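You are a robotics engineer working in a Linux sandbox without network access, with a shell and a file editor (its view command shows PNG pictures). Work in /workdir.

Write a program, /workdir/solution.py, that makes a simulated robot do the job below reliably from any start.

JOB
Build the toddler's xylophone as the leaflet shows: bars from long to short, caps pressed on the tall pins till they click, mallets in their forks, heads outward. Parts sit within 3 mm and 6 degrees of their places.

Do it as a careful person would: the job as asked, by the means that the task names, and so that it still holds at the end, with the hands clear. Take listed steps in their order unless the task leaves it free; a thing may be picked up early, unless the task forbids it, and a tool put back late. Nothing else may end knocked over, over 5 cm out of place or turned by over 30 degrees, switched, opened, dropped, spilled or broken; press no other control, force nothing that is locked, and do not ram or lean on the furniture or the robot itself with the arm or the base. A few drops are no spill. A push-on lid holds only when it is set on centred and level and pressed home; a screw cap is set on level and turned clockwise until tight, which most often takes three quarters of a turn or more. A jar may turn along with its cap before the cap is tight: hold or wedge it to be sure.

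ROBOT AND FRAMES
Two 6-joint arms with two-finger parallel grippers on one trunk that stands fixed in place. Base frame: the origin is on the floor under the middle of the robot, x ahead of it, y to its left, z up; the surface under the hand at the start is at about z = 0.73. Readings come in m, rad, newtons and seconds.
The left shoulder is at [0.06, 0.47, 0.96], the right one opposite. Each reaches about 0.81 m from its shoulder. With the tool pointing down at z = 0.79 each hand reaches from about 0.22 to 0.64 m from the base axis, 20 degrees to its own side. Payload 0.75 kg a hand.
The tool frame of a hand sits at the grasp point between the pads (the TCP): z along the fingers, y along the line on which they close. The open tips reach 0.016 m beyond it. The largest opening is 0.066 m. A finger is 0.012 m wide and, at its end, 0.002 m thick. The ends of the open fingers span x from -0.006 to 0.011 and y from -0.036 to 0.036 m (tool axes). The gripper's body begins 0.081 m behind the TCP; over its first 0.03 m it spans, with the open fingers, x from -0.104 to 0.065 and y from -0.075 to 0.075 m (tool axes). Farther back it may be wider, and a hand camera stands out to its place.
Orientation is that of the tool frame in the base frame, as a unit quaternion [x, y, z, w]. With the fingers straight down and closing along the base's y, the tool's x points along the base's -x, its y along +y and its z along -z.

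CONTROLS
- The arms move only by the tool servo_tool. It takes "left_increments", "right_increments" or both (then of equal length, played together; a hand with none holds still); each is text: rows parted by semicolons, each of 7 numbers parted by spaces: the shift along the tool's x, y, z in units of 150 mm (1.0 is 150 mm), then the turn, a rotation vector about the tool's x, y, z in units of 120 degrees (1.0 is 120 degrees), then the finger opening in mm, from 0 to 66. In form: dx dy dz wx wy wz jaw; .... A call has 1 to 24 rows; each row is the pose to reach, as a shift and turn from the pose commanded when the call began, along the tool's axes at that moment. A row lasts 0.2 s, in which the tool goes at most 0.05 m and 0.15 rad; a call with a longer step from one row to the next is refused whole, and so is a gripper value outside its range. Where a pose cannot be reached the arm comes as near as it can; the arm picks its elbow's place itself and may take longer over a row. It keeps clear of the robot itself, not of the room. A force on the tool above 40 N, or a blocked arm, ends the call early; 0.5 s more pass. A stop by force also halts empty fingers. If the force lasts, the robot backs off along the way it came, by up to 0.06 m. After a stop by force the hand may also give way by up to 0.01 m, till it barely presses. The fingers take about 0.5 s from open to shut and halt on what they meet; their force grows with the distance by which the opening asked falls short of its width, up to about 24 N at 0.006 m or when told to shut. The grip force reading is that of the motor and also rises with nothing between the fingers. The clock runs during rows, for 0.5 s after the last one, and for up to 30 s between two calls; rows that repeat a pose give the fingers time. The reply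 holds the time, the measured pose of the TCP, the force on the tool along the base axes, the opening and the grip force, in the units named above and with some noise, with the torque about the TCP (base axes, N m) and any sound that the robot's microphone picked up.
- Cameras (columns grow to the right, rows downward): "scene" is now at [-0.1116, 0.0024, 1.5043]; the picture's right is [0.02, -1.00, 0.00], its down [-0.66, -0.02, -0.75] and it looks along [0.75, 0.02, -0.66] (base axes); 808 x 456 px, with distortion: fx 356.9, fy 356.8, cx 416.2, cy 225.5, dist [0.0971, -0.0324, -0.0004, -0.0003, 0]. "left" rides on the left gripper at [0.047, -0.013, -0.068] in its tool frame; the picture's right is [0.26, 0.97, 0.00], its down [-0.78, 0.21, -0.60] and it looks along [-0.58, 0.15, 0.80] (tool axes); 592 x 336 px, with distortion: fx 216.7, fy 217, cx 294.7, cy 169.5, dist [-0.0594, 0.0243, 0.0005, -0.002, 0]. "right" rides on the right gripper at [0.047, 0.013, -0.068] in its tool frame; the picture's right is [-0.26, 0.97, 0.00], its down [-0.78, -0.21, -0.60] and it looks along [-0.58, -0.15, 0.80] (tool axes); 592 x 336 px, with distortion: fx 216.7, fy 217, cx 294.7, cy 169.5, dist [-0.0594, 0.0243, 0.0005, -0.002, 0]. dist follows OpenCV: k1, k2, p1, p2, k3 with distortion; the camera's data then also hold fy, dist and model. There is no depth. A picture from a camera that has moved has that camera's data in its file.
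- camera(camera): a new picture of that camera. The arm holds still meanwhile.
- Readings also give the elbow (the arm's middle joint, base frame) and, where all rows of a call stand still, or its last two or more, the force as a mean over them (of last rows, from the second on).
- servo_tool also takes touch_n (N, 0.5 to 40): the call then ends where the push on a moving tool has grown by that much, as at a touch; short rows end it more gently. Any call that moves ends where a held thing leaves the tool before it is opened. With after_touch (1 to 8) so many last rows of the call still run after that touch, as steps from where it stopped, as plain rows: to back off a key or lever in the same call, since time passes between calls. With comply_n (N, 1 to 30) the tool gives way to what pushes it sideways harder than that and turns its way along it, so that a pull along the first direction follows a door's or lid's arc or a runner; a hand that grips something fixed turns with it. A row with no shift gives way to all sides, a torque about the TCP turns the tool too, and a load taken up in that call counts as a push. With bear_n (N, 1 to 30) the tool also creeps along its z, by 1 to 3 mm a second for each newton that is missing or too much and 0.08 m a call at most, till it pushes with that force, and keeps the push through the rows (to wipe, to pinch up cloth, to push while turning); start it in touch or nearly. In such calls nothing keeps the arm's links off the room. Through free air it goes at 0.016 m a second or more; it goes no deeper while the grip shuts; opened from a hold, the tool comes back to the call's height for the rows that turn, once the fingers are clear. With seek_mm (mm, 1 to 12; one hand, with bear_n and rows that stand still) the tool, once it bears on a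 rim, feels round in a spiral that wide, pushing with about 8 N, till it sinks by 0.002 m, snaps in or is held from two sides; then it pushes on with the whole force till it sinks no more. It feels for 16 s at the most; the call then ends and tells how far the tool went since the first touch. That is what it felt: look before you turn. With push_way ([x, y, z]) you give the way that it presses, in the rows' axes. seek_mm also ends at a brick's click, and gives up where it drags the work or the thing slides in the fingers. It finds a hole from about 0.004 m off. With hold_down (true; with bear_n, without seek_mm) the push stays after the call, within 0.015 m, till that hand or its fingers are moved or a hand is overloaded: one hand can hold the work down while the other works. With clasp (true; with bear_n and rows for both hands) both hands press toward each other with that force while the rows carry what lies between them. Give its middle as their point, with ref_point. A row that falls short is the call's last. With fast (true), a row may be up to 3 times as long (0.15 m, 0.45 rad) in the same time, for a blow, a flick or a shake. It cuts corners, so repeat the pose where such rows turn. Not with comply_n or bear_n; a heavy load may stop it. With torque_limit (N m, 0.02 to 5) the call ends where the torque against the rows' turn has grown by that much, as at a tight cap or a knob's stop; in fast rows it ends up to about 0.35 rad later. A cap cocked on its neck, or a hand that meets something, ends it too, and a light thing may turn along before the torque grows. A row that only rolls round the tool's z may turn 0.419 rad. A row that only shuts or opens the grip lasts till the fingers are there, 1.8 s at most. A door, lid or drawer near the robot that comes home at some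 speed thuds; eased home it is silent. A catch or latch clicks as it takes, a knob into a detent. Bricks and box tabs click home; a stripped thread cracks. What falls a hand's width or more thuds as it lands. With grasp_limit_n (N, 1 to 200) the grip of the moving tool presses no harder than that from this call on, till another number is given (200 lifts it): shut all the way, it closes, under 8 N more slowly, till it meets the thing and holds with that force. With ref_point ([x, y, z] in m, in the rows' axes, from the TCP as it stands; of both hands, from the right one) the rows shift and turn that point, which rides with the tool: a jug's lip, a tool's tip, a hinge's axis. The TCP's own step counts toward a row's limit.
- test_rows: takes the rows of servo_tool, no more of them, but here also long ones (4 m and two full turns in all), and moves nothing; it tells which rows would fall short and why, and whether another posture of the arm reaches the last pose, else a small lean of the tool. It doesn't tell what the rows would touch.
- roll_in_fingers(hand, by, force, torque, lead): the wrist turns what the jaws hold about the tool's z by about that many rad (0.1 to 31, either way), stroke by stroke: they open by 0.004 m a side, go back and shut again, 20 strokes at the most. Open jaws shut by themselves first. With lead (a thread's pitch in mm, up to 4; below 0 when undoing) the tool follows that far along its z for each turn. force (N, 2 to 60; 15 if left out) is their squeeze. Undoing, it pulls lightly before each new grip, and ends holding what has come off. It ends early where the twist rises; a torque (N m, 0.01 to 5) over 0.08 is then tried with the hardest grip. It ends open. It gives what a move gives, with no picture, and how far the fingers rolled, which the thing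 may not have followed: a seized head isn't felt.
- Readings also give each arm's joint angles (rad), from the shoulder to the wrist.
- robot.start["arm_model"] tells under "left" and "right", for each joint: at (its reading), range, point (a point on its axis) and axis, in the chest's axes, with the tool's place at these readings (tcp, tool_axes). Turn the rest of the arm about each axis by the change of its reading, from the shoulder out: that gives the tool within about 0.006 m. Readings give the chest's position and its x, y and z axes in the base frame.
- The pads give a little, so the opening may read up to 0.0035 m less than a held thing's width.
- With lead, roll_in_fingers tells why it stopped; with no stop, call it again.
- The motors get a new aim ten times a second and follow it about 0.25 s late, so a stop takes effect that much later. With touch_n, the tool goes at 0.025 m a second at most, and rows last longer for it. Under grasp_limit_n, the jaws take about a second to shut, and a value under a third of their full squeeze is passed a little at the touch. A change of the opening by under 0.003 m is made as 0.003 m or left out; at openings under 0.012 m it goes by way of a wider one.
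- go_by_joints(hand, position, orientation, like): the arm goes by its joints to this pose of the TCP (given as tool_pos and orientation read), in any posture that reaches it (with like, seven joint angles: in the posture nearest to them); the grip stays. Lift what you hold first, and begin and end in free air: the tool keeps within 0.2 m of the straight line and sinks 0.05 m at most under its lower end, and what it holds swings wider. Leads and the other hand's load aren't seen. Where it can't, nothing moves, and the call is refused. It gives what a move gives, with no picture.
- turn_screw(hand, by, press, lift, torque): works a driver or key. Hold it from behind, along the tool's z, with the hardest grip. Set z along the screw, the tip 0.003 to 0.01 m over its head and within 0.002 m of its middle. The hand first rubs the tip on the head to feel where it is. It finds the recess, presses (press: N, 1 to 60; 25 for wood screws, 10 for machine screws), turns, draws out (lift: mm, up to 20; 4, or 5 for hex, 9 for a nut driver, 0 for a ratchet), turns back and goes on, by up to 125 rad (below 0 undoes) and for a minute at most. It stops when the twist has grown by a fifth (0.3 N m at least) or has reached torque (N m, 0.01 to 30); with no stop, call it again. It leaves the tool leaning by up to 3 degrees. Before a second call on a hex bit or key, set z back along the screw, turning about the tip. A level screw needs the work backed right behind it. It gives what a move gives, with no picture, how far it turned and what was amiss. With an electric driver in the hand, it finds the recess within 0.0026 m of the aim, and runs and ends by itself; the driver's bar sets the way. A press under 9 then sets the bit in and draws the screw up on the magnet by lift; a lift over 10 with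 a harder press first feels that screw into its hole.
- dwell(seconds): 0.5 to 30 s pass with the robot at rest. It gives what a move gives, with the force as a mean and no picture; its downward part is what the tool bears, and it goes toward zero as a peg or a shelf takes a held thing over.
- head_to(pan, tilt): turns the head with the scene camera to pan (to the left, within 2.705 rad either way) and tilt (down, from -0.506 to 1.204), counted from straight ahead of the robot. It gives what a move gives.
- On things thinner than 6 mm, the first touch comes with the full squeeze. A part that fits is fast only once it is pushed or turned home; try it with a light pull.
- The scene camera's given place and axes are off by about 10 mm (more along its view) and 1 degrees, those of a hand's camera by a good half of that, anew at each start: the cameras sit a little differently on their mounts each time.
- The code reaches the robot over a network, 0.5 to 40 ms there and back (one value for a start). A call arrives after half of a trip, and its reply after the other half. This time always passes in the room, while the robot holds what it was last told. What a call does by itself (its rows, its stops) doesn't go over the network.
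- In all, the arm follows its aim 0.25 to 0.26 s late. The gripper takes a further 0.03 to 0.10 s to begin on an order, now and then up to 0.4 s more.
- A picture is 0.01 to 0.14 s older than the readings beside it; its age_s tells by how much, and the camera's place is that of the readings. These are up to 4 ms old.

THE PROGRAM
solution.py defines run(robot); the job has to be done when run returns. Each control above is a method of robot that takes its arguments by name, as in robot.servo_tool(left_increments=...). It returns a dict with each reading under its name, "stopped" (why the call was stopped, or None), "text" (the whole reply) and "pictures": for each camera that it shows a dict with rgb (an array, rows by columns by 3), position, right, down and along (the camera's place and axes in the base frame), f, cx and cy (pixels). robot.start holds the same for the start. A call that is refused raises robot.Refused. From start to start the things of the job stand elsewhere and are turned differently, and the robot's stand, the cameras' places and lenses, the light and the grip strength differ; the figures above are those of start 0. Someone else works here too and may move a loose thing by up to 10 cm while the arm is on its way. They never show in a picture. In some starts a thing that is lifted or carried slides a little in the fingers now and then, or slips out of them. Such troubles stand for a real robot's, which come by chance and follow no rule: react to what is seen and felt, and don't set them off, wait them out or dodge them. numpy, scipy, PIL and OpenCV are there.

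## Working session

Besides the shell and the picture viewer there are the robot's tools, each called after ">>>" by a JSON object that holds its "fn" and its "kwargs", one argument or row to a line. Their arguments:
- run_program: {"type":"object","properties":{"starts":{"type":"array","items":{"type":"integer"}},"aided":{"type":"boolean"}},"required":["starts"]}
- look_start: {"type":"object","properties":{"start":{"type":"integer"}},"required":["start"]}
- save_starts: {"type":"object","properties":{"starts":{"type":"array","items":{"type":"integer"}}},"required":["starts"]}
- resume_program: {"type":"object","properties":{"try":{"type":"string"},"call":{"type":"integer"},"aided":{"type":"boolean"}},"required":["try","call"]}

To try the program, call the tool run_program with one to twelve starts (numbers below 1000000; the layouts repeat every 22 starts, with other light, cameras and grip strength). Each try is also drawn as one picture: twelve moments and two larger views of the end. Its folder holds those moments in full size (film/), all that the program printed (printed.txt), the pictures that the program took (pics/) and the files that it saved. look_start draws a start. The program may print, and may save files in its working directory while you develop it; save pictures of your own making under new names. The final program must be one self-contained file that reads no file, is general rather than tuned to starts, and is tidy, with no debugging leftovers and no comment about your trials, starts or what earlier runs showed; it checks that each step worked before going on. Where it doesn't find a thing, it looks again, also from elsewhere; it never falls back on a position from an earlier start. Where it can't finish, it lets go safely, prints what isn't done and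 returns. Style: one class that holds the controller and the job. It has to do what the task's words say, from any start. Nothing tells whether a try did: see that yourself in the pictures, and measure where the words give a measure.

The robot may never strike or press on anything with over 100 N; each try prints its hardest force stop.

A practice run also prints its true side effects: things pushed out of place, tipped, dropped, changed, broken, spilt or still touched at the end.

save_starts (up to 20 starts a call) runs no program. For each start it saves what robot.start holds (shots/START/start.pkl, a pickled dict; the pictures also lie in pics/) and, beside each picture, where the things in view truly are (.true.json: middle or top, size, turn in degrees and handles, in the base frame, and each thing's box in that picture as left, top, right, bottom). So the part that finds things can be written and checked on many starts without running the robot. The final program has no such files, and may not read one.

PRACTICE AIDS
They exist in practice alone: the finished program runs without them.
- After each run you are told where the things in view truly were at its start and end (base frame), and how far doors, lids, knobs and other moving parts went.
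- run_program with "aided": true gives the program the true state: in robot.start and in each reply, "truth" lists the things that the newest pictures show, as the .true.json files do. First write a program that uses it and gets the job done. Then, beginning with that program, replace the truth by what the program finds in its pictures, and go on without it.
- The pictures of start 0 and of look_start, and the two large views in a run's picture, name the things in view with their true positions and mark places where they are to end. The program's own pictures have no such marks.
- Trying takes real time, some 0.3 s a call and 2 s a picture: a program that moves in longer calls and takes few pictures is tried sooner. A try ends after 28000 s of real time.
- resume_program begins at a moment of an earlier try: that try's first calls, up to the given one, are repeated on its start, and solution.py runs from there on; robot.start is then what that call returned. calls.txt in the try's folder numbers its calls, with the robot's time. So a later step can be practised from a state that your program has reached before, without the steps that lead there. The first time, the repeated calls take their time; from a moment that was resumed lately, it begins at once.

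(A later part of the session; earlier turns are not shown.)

```bash
cd /workdir; ls runs; cat runs/*_start0/printed.txt | tail -75
```

```text
003_start18
004_start0
005_start0
006_start11
007_start3
008_start0
008_start11
008_start12
008_start14
008_start15
008_start17
008_start2
008_start20
008_start5
008_start8
left [ 0.2 -0.2 -4. ] 3 [ 0.5 -0.4 -0.3] [-0.1  0.  -0.3] [ -3.7 -39.  -11.4   6.7 -14.5  -3.7] 55.2
left [1.  0.2 0. ] 0 [-0.4  0.7 -0.4] [ 0.2 -0.1  0.1] [ -3.7 -40.8 -11.4   7.3 -14.5  -3.7] 56.4
left [1.  0.2 0. ] 1 [-0.1  0.3  0. ] [ 0.3 -0.2 -0.4] [ -3.7 -40.8  -6.2   7.3 -16.2  -3.7] 57.5
left [-0.8  0.5  0. ] 0 [ 0.9 -0.6  0.4] [-0.1  0.  -0.1] [ -3.7 -44.3  -6.2   7.9 -16.2   2.7] 58.6
left [-0.8  0.5  0. ] 1 [ 0.1 -0.6  0.4] [-0.3 -0.1 -0.1] [ -3.7 -41.6  -6.2   7.9 -16.2  -1.5] 59.8
left [-0.8  0.5  0. ] 2 [ 1.1  3.2 -0.3] [ 0.3 -0.4 -0.1] [ -3.7 -42.9  -6.2   7.9 -16.2   2.6] 60.9
left [-0.8  0.5  0. ] 3 [0.9 2.1 0.1] [ 0.4 -0.4 -0.1] [ -6.2 -42.9  -3.1   7.9 -17.    2.6] 62.0
left [ 2.   1.4 -2. ] 0 [0.9 0.9 0.4] [ 0.1 -0.2 -0.2] [ -6.2 -42.9  -3.1   7.3 -18.3   5.5] 63.2
left [ 2.   1.4 -2. ] 1 [-0.   0.5 -0.1] [ 0.  -0.4 -0.1] [ -7.5 -42.9  -3.1   7.3 -17.9   5.5] 64.3
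left [ 2.   1.4 -2. ] 2 [-0.2  0.6 -0.5] [ 0.  -0.4 -0.1] [ -7.5 -42.9  -7.1   7.3 -16.7   5.5] 65.5
left [ 2.   1.4 -2. ] 3 [-0.4  0.7 -0.6] [ 0.2 -0.4 -0.2] [ -7.5 -42.9  -8.    7.3 -17.    5.5] 66.4
left [-1.1 -1.9  0. ] 0 [-1.2 -0.8  0.2] [-0.1 -0.2 -0. ] [ -4.8 -42.9 -12.4   7.3 -14.9   5.5] 67.3
left [-1.1 -1.9  0. ] 1 [-0.6  0.8 -0.5] [ 0.2 -0.3 -0.2] [ -4.8 -42.9 -13.4   7.6 -14.7   5.5] 68.5
left [-1.1 -1.9  0. ] 2 [-0.5  0.8 -0.4] [ 0.2 -0.3 -0.2] [ -4.8 -42.9 -17.9   7.6 -12.7   5.5] 69.4
left [-1.1 -1.9  0. ] 3 [ 0.3 -0.6  0.3] [-0.3  0.1 -0.3] [ -4.8 -42.9 -25.4   7.6  -9.6   5.5] 70.5
left [-0.9  0.1  0. ] 0 [-1.   2.8 -3. ] [ 0.4 -0.4  0. ] [ -5.9 -43.1 -25.4   7.6  -9.6  -1.6] 71.7
left [-0.9  0.1  0. ] 1 [ 0.9 -0.5 -0. ] [-0.  -0.1 -0.3] [ -6.5 -43.1 -16.4   7.6 -14.1  -1.6] 72.8
left [-0.9  0.1  0. ] 2 [-0.4 -0.4  1. ] [-0.1 -0.3 -0.3] [ -6.5 -39.7 -16.4   7.6 -14.1  -3.9] 73.9
left [-0.9  0.1  0. ] 3 [2.  1.3 0.7] [-0.3 -0.1 -0.3] [ -6.5 -39.7 -22.4   3.7 -11.   -3.9] 75.1
left [ 0.  0. 30.] 0 [-0.5  0.9 -0.6] [-0.2 -0.3 -0.4] [ -8.8 -34.4 -32.8   3.7 -11.   -3.9] 76.6
left [ 0.  0. 30.] 1 [ 0.2 -1.1  1.5] [-0.6  0.1 -0.4] [ -8.8 -34.4 -33.6   3.7  -9.   -3.9] 77.8
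left [ 0.  0. 30.] 2 [-2.6  0.9 -4.3] [-0.3 -0.7  0. ] [ -8.8 -34.4 -33.6   4.5  -9.  -13.9] 78.9
left [ 0.  0. 30.] 3 [ 1.8 -3.   6. ] [-0.8  0.3 -0.5] [ -8.8 -36.7 -12.7   6.5  -9.  -13.9] 80.0
left [  0.   0. -20.] 0 [-0.9 -3.7  2.3] [-0.5  0.3 -0.2] [ -4.6 -36.7 -12.7   6.5  -7.6 -11.2] 81.3
left [  0.   0. -20.] 1 [ 1.5 -0.1  1. ] [-0.3  0.5 -0.3] [ -4.6 -36.4 -12.7   6.1  -7.6 -12.4] 82.5
left [  0.   0. -20.] 2 [0.4 0.2 0.2] [-0.2  0.1  0.2] [ -6.6 -37.8 -12.7   6.1  -7.6  -6.1] 83.6
left [  0.   0. -20.] 3 [0.3 0.2 0.3] [-0.2  0.1  0.2] [ -7.1 -37.8 -12.7   6.1  -7.6  -6.2] 84.5
left [  0.   0. -10.] 0 [-0.9  2.1 -4.8] [ 0.5 -0.6  0. ] [ -7.9 -37.8 -21.8   6.1 -10.5  -6.2] 85.7
left [  0.   0. -10.] 1 [ 1.3 -0.7  1.1] [ 0.1 -0.1 -0.7] [ -8.2 -42.7  -8.7   6.1 -10.5  -6.2] 86.8
left [  0.   0. -10.] 2 [ 0.6 -1.4  1.7] [ 0.1  0.  -0.6] [ -7.1 -43.1  -8.7   6.1 -10.5  -1.8] 87.8
left [  0.   0. -10.] 3 [1.4 0.4 1.1] [ 0.2 -0.2 -0.8] [ -7.1 -42.7  -8.7   3.2 -10.5   1.9] 88.9
right [  0.   0. -20.] 0 [ 0.3  0.3 -5.2] [ 0.1 -0.5 -0.1] [ -6.3 -33.  -22.    6.  -16.9   8.5] 97.7
right [  0.   0. -20.] 1 [-1.6 -2.1 -9.2] [ 0.  -1.2  0.1] [ -6.3 -44.4 -22.    6.  -16.9   5.1] 98.9
right [  0.   0. -20.] 2 [0.6 1.5 5.6] [ 0.1  0.3 -0.1] [ -6.3 -37.3 -21.1   6.4 -16.9   5.1] 100.0
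right [  0.   0. -20.] 3 [-1.4 -1.5  0.2] [-0.  -0.3 -0.4] [ -6.9 -37.3 -21.1   6.4  -9.1  -7.8] 101.1
right [  0.   0. -20.] 0 [ 0.4 -0.9  1. ] [0. 0. 0.] [ -6.9 -37.3 -22.5   6.4  -6.5  -7.8] 102.3
right [  0.   0. -20.] 1 [-0.3  0.7 -0.7] [ 0.2 -0.1 -0.2] [ -6.9 -37.3 -19.    5.5  -9.4  -7.8] 103.4
right [  0.   0. -20.] 2 [ 0.2  0.3 -0.6] [ 0.1 -0.3 -0.2] [ -7.6 -40.5 -19.    5.5  -9.4  -1.9] 104.5
right [0 0 0] 0 [ 0.1 -0.1 -0.2] [ 0.1 -0.3 -0.2] [ -7.6 -40.8 -19.    5.5  -9.4  -1.9] 105.5
right [-3.5 -0.3 -4. ] 0 [-0.6  0.6 -1.4] [-0.2 -0.1 -0.2] [ -7.6 -43.2 -19.    3.8  -9.4  -2.2] 106.6
right [-3.5 -0.3 -4. ] 1 [-0.  -0.7 -0.2] [-0.2 -0.1  0.5] [ -7.9 -42.7 -19.    3.8  -9.4  -2.3] 107.7
right [-3.5 -0.3 -4. ] 2 [1.8 0.2 0.6] [-0.4  0.  -0.4] [ -7.9 -42.7 -10.5   4.3 -13.1  -2.3] 108.9
right [-3.5 -0.3 -4. ] 3 [ 0.5 -0.3  1.4] [-0.1  0.   0.5] [ -7.8 -39.8 -10.5   4.3 -13.1  -3.4] 110.1
right [-1.9 -1.1  0. ] 0 [-1.  -1.1 -0.2] [-0.1 -0.1 -0.2] [ -7.8 -33.7 -10.5   4.5 -13.1 -18.5] 111.2
right [-1.9 -1.1  0. ] 1 [-1.8 -1.6 -0.7] [ 0.1 -0.7 -0.7] [ -7.8 -33.7  -9.6   4.5 -10.8 -18.5] 112.4
right [-1.9 -1.1  0. ] 2 [-0.9 -1.1 -1.2] [-0.  -0.5 -0.3] [ -7.8 -33.7 -11.1   5.5 -10.5 -18.5] 113.3
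right [-1.9 -1.1  0. ] 3 [-0.9 -0.8 -1.1] [ 0.  -0.4 -0.2] [ -7.8 -33.7 -16.    5.5  -9.4 -18.5] 114.2
right [-0.8 -0.5  0. ] 0 [3.1 2.6 5.7] [ 0.1  0.4 -0.4] [ -7.8 -34.6 -16.    5.5  -9.4 -18.5] 115.4
right [-0.8 -0.5  0. ] 1 [3.9 3.9 7. ] [ 0.   1.  -0.8] [ -7.8 -37.3 -16.    6.3  -9.4   3.3] 116.5
right [-0.8 -0.5  0. ] 2 [ 2.1 -2.  -0.2] [-0.2 -0.2  0.1] [ -5.  -38.9 -16.    6.3  -9.4   7.4] 117.6
right [-0.8 -0.5  0. ] 3 [-3.1 -0.1 -4.5] [ 0.2 -0.6  0.5] [ -5.  -40.9 -16.    3.5  -9.4  -1.8] 118.8
right [ 0.6  1.6 -2. ] 0 [ 0.   1.6 -2. ] [ 0.2 -0.3  0.1] [ -6.7 -40.9  -3.3   3.5 -18.5  -1.8] 119.9
right [ 0.6  1.6 -2. ] 1 [-0.2  1.2 -2. ] [ 0.2 -0.5  0.2] [ -7.9 -48.4  -3.3   3.5 -18.5   7.1] 121.0
right [ 0.6  1.6 -2. ] 2 [-0.9 -0.8  0. ] [ 0.  -0.3  0.2] [ -7.9 -45.7  -3.3   3.5 -18.5   4.7] 122.0
right [ 0.6  1.6 -2. ] 3 [-0.2 -0.7  0.5] [-0.2 -0.1  0.2] [ -7.9 -45.7 -11.4   3.5 -14.1   4.7] 123.1
right [-0.2  2.   0. ] 0 [ 0.5 -1.6 -0.8] [ 0.1 -0.3  0.3] [ -7.9 -45.7  -7.4   7.6 -15.8   4.7] 124.2
right [-0.2  2.   0. ] 1 [-1.3  0.6 -0.9] [ 0.2 -0.3  0.1] [ -7.9 -45.7  -9.8   5.4 -15.8   4.7] 125.2
right [-0.2  2.   0. ] 2 [0.4 0.  0.9] [ 0.1 -0.1 -0.1] [ -6.9 -45.7  -8.8   5.4 -15.8   4.7] 126.3
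right [-0.2  2.   0. ] 3 [-0.3 -0.1 -0.2] [ 0.1 -0.5  0.1] [ -6.9 -45.7  -8.8   5.4 -16.6   8.1] 127.5
right [-1.   0.5  0. ] 0 [-1.4 -1.6 -0.9] [-0.  -0.4 -0. ] [ -6.9 -42.3  -8.8   6.6 -16.6   1.2] 128.6
right [-1.   0.5  0. ] 1 [-1.6  1.5  1.3] [ 0.1 -0.1  0.1] [ -6.9 -42.3 -11.8   3.5 -12.8   1.2] 129.7
right [-1.   0.5  0. ] 2 [-0.   0.7  2.2] [-0.   0.2 -0. ] [ -7.6 -42.3 -16.2   3.5  -8.2   1.2] 130.8
right [-1.   0.5  0. ] 3 [-0.2 -0.8 -1.1] [-0.  -0.3 -0.1] [ -6.9 -42.3 -16.2   3.5  -9.7   1.2] 131.8
right [ 0.  0. 30.] 0 [ 0.4 -1.4 -1.3] [-0.3 -0.1 -0.1] [ -6.9 -42.4 -19.7   4.   -9.7   1.2] 133.3
right [ 0.  0. 30.] 1 [ 1.3 -0.6  1.3] [-0.2 -0.1 -0. ] [ -6.9 -43.6 -11.8   6.5  -9.7   1.2] 134.3
right [ 0.  0. 30.] 2 [-1.5 -1.  -3. ] [-0.1 -0.5  0. ] [ -6.9 -43.6 -11.8   5.5  -9.   -9.2] 135.5
right [ 0.  0. 30.] 3 [-1.4 -0.7 -0.4] [-0.2 -0.2 -0.1] [ -6.9 -39.8 -18.9   5.5  -9.   -9.2] 136.6
right [  0.   0. -20.] 0 [ 1.7 -1.3  0.1] [-0.   0.1  0.1] [ -3.3 -39.8 -18.9   5.5 -10.1  -9.2] 137.8
right [  0.   0. -20.] 1 [ 0.2 -0.1  1.4] [-0.1  0.2 -0.1] [ -3.3 -36.2 -18.9   4.6 -10.1 -12.5] 138.9
right [  0.   0. -20.] 2 [-0.1  0.7  1.6] [ 0.   0.3 -0.2] [ -3.3 -36.2 -18.1   4.6  -8.2 -12.5] 140.0
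right [  0.   0. -20.] 3 [-1.  -0.6 -4.1] [-0.  -0.3 -0.2] [ -4.  -36.2 -18.1   4.6 -13.6 -12.5] 141.2
right [  0.   0. -10.] 0 [1.7 1.7 2.9] [0.1 0.6 0.8] [ -4.  -36.2 -11.3   4.6 -14.1 -12.5] 142.3
right [  0.   0. -10.] 1 [2.  1.7 3.4] [-0.   0.7  0.8] [ -4.6 -36.2 -11.3   4.6 -14.1  -4.7] 143.4
right [  0.   0. -10.] 2 [1.7 0.3 2.4] [-0.2  0.3  0.8] [ -4.6 -36.1 -11.3   4.6 -14.1   2.8] 144.4
right [  0.   0. -10.] 3 [-0.4  0.  -0.5] [-0.2 -0.1 -0. ] [ -4.6 -36.1 -11.3   3.9 -14.2   1.7] 145.5
```

```bash
cd /workdir; ls; ls src dev runs; wc -l src/*; cat src/a_geometry.py src/b_models.py
```

```text
__pycache__
dev
pics
runs
shots
solution.py
src
start0
v
dev:
a1.py
a2.py
a3.py
a4.py
a5.py
a6.py
a7.py
a8.py
a9.py
ba1.pkl
ba1.py
base0.py
dev.py
e1.py
e2.py
e3.py
fing.pkl
fing.py
fing2.py
grip.pkl
main.py
mk.sh
off.py
recs.pkl
sheet.py
t1.py
t2.py
t3.py
t4.py
t5.py
t6.py
t7.py
vis0.py
x1.py
x2.py

runs:
003_start18
004_start0
005_start0
006_start11
007_start3
008_start0
008_start11
008_start12
008_start14
008_start15
008_start17
008_start2
008_start20
008_start5
008_start8

src:
a_geometry.py
b_models.py
c_vision.py
d_control.py
  126 src/a_geometry.py
  153 src/b_models.py
  144 src/c_vision.py
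  259 src/d_control.py
  682 total
"""Builds the toy xylophone: bars on the pins, caps on the tall pins, mallets in the forks.

The arms' readings are calibrated against the xylophone's frame, and every part is measured
with a hand camera before it is gripped and again in the grip. Lengths are in metres; the
world's axes are those of the robot's base, with z counted from the top of the mat.
"""
from types import SimpleNamespace

import cv2
import numpy as np
from scipy import ndimage
from scipy.spatial.transform import Rotation

MM = 0.001
DEG = np.pi / 180
EX, EY, EZ = np.eye(3)


# ---------------------------------------------------------------- poses

def turn(vector):
    return Rotation.from_rotvec(vector).as_matrix()


def about(axis, angle):
    return turn(np.multiply.outer(angle, axis))


def pose(rotation, position):
    shape = np.broadcast_shapes(np.shape(rotation)[:-2], np.shape(position)[:-1])
    T = np.zeros(shape + (4, 4))
    T[..., :3, :3], T[..., :3, 3], T[..., 3, 3] = rotation, position, 1
    return T


def shift(x=0.0, y=0.0, z=0.0):
    return pose(np.eye(3), [x, y, z])


def flat(x, y, z, yaw):
    return pose(about(EZ, yaw), [x, y, z])


def heading(T):
    return np.arctan2(T[1, 0], T[0, 0])


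def inv(T):
    return np.linalg.inv(T)


def apply(T, points):
    return np.asarray(points) @ np.swapaxes(T[..., :3, :3], -1, -2) + (
        T[:3, 3] if T.ndim == 2 else T[..., None, :3, 3])


def from_twist(x):
    return pose(turn(x[..., 3:]), x[..., :3])


def to_twist(T):
    return np.concatenate([T[..., :3, 3], Rotation.from_matrix(T[..., :3, :3]).as_rotvec()], -1)


def length(v):
    return np.linalg.norm(v, axis=-1)


def unit(v):
    return v / np.maximum(length(v), 1e-12)[..., None]


def grid(*axes):
    """All combinations of the values, one to a row."""
    return np.stack(np.meshgrid(*axes, indexing="ij"), -1).reshape(-1, len(axes))


def spread(millimetres, degrees):
    """Covariance of a pose from its standard deviations."""
    return np.diag(np.r_[np.ones(3) * millimetres * MM, np.ones(3) * degrees * DEG] ** 2)


def leaning(azimuth, tilt):
    """The tool's axes when it leans by tilt toward azimuth, with its camera on top."""
    return about(EZ, azimuth) @ about(EY, -np.asarray(tilt)) @ np.diag([1.0, -1.0, -1.0])


# ---------------------------------------------------------------- the arms

HANDS = ("left", "right")
SIDE = {"left": 1, "right": -1}
SHOULDER = {"left": np.array([0.06, 0.47, 0.96]), "right": np.array([0.06, -0.47, 0.96])}
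UPPER_ARM, FOREARM, HAND_LENGTH = 0.3059, 0.3, 0.2
JOINT_LOW = np.array([-1.7, -1.0, 0.22, -2.2, 0.25, -3.0])
JOINT_HIGH = np.array([1.7, 1.40, 2.7, 2.2, 2.1, 3.0])
JOINT_SPARE = np.array([0.1, 0.014, 0.12, 0.3, 0.15, 0.04])      # beyond the working range, short of the stops
MOUNT = {"left": from_twist(np.r_[0.0474, -0.013, -0.0677, np.radians([-31.15, -23.96, 72.41])]),
         "right": from_twist(np.r_[0.0474, 0.013, -0.0677, np.radians([-25.7, -33.38, 100.81])])}


def forward(hand, q):
    """The tool's pose in the base frame. The joints turn about z, y, y, z, y, z in turn."""
    upper = about(EZ, q[..., 0]) @ about(EY, q[..., 1])
    fore = upper @ about(EY, q[..., 2])
    tool = fore @ about(EZ, q[..., 3]) @ about(EY, q[..., 4]) @ about(EZ, q[..., 5])
    reach = UPPER_ARM * upper[..., 2] + FOREARM * fore[..., 2] + HAND_LENGTH * tool[..., 2]
    return pose(tool, SHOULDER[hand] + reach)


def inverse(hand, T):
    """Joint angles for a tool pose, elbow up. Out of reach, the elbow's angle is negative."""
    wrist = T[..., :3, 3] - HAND_LENGTH * T[..., :3, 2] - SHOULDER[hand]
    waist = np.arctan2(wrist[..., 1], wrist[..., 0])
    cosine = ((wrist ** 2).sum(-1) - UPPER_ARM ** 2 - FOREARM ** 2) / (2 * UPPER_ARM * FOREARM)
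    elbow = np.arccos(np.clip(cosine, -1, 1)) - np.maximum(cosine - 1, 0)
    shoulder = (np.arctan2(length(wrist[..., :2]), wrist[..., 2])
                - np.arctan2(FOREARM * np.sin(elbow), UPPER_ARM + FOREARM * np.cos(elbow)))
    R = about(EY, -shoulder - elbow) @ about(EZ, -waist) @ T[..., :3, :3]
    return np.stack([waist, shoulder, elbow, np.arctan2(R[..., 1, 2], R[..., 0, 2]),
                     np.arccos(np.clip(R[..., 2, 2], -1, 1)), np.arctan2(R[..., 2, 1], -R[..., 2, 0])], -1)


def leeway(q):
    """How far the joints are from the ends of their working range."""
    return np.minimum(q - JOINT_LOW, JOINT_HIGH - q).min(-1)


# ---------------------------------------------------------------- shapes of the things
# The frame's own axes: x away from the robot, y to the left, origin under the plate's middle.

MAT_HEIGHT, TABLE = 0.739, -9 * MM
PLATE_NEAR, PLATE_FAR, PLATE_HALF_WIDTH, PLATE_TOP = -91.1 * MM, 93 * MM, 185 * MM, 12 * MM
BAR_NAMES = ("red", "orange", "yellow", "green", "teal", "blue", "purple", "pink")
BAR_LENGTH = 0.16 * 2 ** (-np.array([0, 2, 4, 5, 7, 9, 11, 12]) / 24)
BAR_WIDTH, BAR_THICKNESS, HOLE_RADIUS = 24 * MM, 11 * MM, 3.5 * MM
HOLE_OFFSET = 0.276 * BAR_LENGTH
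SLOT_X, SLOT_Y = 33.4 * MM, (3.5 - np.arange(8)) * 44 * MM
DOT_RADIUS = 8.7 * MM
RAILS = ((70.85 * MM, 0.0435), (-3.93 * MM, -0.0443))        # x at the middle, and slope
RAIL_TOP, RAIL_HALF_LENGTH, FELT_HALF_WIDTH = 30.7 * MM, 175.8 * MM, 6 * MM
TALL_PIN, SHORT_PIN = RAIL_TOP + 22 * MM, RAIL_TOP + 16 * MM
CAP_RADIUS, CAP_HEIGHT = 8 * MM, 14 * MM
FORK_X, FORK_Y, FORK_SEAT = -74.5 * MM, (35 * MM, 135 * MM), 15.5 * MM
HEAD_Y, HEAD_RADIUS, HANDLE_RADIUS, HANDLE_LENGTH = 165.3 * MM, 13 * MM, 6.25 * MM, 148 * MM

WOOD = np.array([185.0, 150.0, 100.0])
DOT_COLOURS = np.array([[170, 35, 20], [205, 115, 15], [195, 160, 30], [80, 125, 40],
                        [45, 125, 105], [45, 80, 120], [110, 60, 120], [195, 125, 115]], float)


def box(T, half):
    return SimpleNamespace(T=T, half=np.asarray(half, float))


def moved(T, boxes):
    return [box(T @ b.T, b.half) for b in boxes]


def fork_boxes(x, y, floor):
    return [box(shift(x, y, floor + 11 * MM), np.array([12.5, 5, 11]) * MM)]


def frame_boxes():
    boxes = [box(shift(3 * MM, 0, PLATE_TOP / 2), [94 * MM, PLATE_HALF_WIDTH, PLATE_TOP / 2])]
    for x, slope in RAILS:
        boxes.append(box(flat(x, 0, RAIL_TOP / 2, -slope), [7 * MM, RAIL_HALF_LENGTH, RAIL_TOP / 2]))
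    for y, offset in zip(SLOT_Y, HOLE_OFFSET):
        for x, top in ((SLOT_X + offset, TALL_PIN), (SLOT_X - offset, SHORT_PIN)):
            boxes.append(box(shift(x, y, (top + RAIL_TOP) / 2), [2.5 * MM, 2.5 * MM, (top - RAIL_TOP) / 2]))
    for y in FORK_Y:
        boxes += fork_boxes(FORK_X, y, PLATE_TOP) + fork_boxes(FORK_X, -y, PLATE_TOP)
    return boxes


def bar_boxes(index):
    return [box(np.eye(4), [BAR_LENGTH[index] / 2, BAR_WIDTH / 2, BAR_THICKNESS / 2])]


def cap_boxes():
    return [box(np.eye(4), [0.9 * CAP_RADIUS, 0.9 * CAP_RADIUS, CAP_HEIGHT / 2])]


def mallet_boxes():
    """The mallet's origin is the middle of its head; the handle points along -x."""
    return [box(np.eye(4), [0.9 * HEAD_RADIUS] * 3),
            box(shift(-HANDLE_LENGTH / 2), [HANDLE_LENGTH / 2, HANDLE_RADIUS, HANDLE_RADIUS])]


def corners_of(boxes):
    return np.array([apply(b.T, grid(*[(-1, 1)] * 3) * b.half) for b in boxes])


def finger_pieces(jaw):
    """The fingers as convex pieces of eight corners each, in the tool's axes, tips first."""
    cuts = np.array([[16, -1, 9.1, -0.2, 2], [-16, -12.4, 19, 2.5, 15.7],
                     [-45, -22.6, 27, 5.5, 30], [-72, -27, 27, 10, 36]]) * MM
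    return np.array([[[x, side * (jaw / 2 + y), cut[0]] for cut in cuts[k:k + 2] for x in cut[1:3] for y in cut[3:]]
                     for k in range(3) for side in (1, -1)])


def body_pieces(hand):
    """The rest of the hand, a little larger than life: rail, motor, wrist, camera and camera block."""
    spans = np.array([[[-30, 30], [-79, 79], [-105, -69]], [[-30, 30], [-28, 28], [-150, -100]],
                      [[-45, 45], [-45, 45], [-240, -140]], [[25, 65], [0, 26 * SIDE[hand]], [-88, -62]],
                      [[-85, -25], [-15, 15], [-145, -115]]]) * MM
    block = box(pose(about(EY, 25 * DEG), np.array([-88, 0, -117]) * MM), np.array([24, 24, 17]) * MM)
    return np.concatenate([[grid(*span) for span in spans], corners_of([block])])


def clearances(pieces, poses, boxes, enough=0.04):
    """For each pose, the least gap between the convex pieces and the boxes (by separating axes)."""
    back = inv(np.array([b.T for b in boxes]))
    halves = np.array([b.half for b in boxes])
    ends = np.array([(a, a + bit) for bit in (1, 2, 4) for a in range(8) if not a & bit]).T
    gaps = np.full(len(poses), enough)
    for first in range(0, len(poses), 50):
        corners = apply(back @ poses[first:first + 50, None], pieces.reshape(-1, 3))
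        corners = corners.reshape(corners.shape[:2] + pieces.shape)
        rough = (np.maximum(corners.min(3), -corners.max(3)) - halves[:, None]).max(-1)
        at, which, piece = np.nonzero(rough < enough)
        near = corners[at, which, piece]
        edges = near[:, ends[1]] - near[:, ends[0]]
        faces = np.cross(edges[:, [0, 3, 4, 7, 0, 3]], edges[:, [4, 7, 8, 11, 8, 11]])
        axes = unit(np.concatenate([faces] + [np.cross(edges, axis) for axis in (EX, EY, EZ)], 1) + 1e-12)
        spans = axes @ np.swapaxes(near, 1, 2)
        fine = np.maximum(spans.min(2), -spans.max(2)) - (abs(axes) * halves[which, None]).sum(-1)
        np.minimum.at(gaps, first + at, np.maximum(fine.max(1, initial=-1), rough[at, which, piece]))
    return gaps


# ---------------------------------------------------------------- outlines for fitting
# An outline has a row for each point: its place, the edge's direction, the way out of the thing,
# and the mix of colours that grows outward (zeros where any change of colour will do).

def edge(a, b, outward, mix=(0, 0, 0), step=4 * MM):
    a, b = np.asarray(a, float), np.asarray(b, float)
    count = max(2, int(length(b - a) / step))
    points = a + np.outer((np.arange(count) + 0.5) / count, b - a)
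    return np.c_[points, np.tile(np.r_[unit(b - a), outward, mix], (count, 1))]


def ring(centre, radius, mix=(0, 0, 0), count=16):
    angle = np.arange(count) * 2 * np.pi / count
    out = np.c_[np.cos(angle), np.sin(angle), 0 * angle]
    return np.c_[centre + radius * out, np.cross(EZ, out), out, np.tile(mix, (count, 1))]


def frame_outline(eye):
    rows, widening = [], RAILS[0][1] * PLATE_HALF_WIDTH
    corners = np.array([[PLATE_FAR - widening, -PLATE_HALF_WIDTH, 0], [PLATE_FAR + widening, PLATE_HALF_WIDTH, 0],
                        [PLATE_NEAR, PLATE_HALF_WIDTH, 0], [PLATE_NEAR, -PLATE_HALF_WIDTH, 0]])
    for a, b in zip(corners, np.roll(corners, -1, 0)):
        rounded, out = 12 * MM * unit(b - a), np.cross(unit(b - a), EZ)
        level = EZ * (PLATE_TOP if (eye - a) @ out < 0 else 0)
        rows.append(edge(a + rounded + level, b - rounded + level, out, (-0.8, -0.2, 0.3)))
    for x, slope in RAILS:
        middle, along = np.array([x, 0, RAIL_TOP]), RAIL_HALF_LENGTH * np.array([slope, 1, 0])
        for side in (1, -1):
            across = side * FELT_HALF_WIDTH * EX
            rows.append(edge(middle + across - along, middle + across + along, side * EX, (0.6, 0.4, 0)))
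            end = middle + side * along
            rows.append(edge(end - 4 * MM * EX, end + 4 * MM * EX, side * EY, (0.6, 0.4, 0), 2 * MM))
    for y, colour in zip(SLOT_Y, DOT_COLOURS):
        mix = WOOD - colour
        rows.append(ring([SLOT_X, y, PLATE_TOP], DOT_RADIUS, unit(mix - 0.7 * WOOD * (mix @ WOOD) / (WOOD @ WOOD))))
    return np.vstack(rows)


def finger_outline(jaw, eye):
    rows, lighter = [], (0.5, 0.3, 0.4)
    for side in (1, -1):
        def at(x, y, z):
            return np.array([x * MM, side * (jaw / 2 + y * MM), z * MM])
        rows.append(edge(at(9.5, 2.67, 14.1), at(14.26, 12.9, -9.6), EX, lighter, 1.3 * MM))
        if side * eye[1] < jaw / 2 - 2 * MM:
            rows.append(edge(at(-1.7, 0.11, 13.2), at(-16.44, 4.22, -27.7), -EX, lighter, 1.8 * MM))
            rows.append(edge(at(7.2, -0.17, 16), at(1.3, -0.17, 16), EZ, lighter, 0.9 * MM))
    return np.vstack(rows)
```

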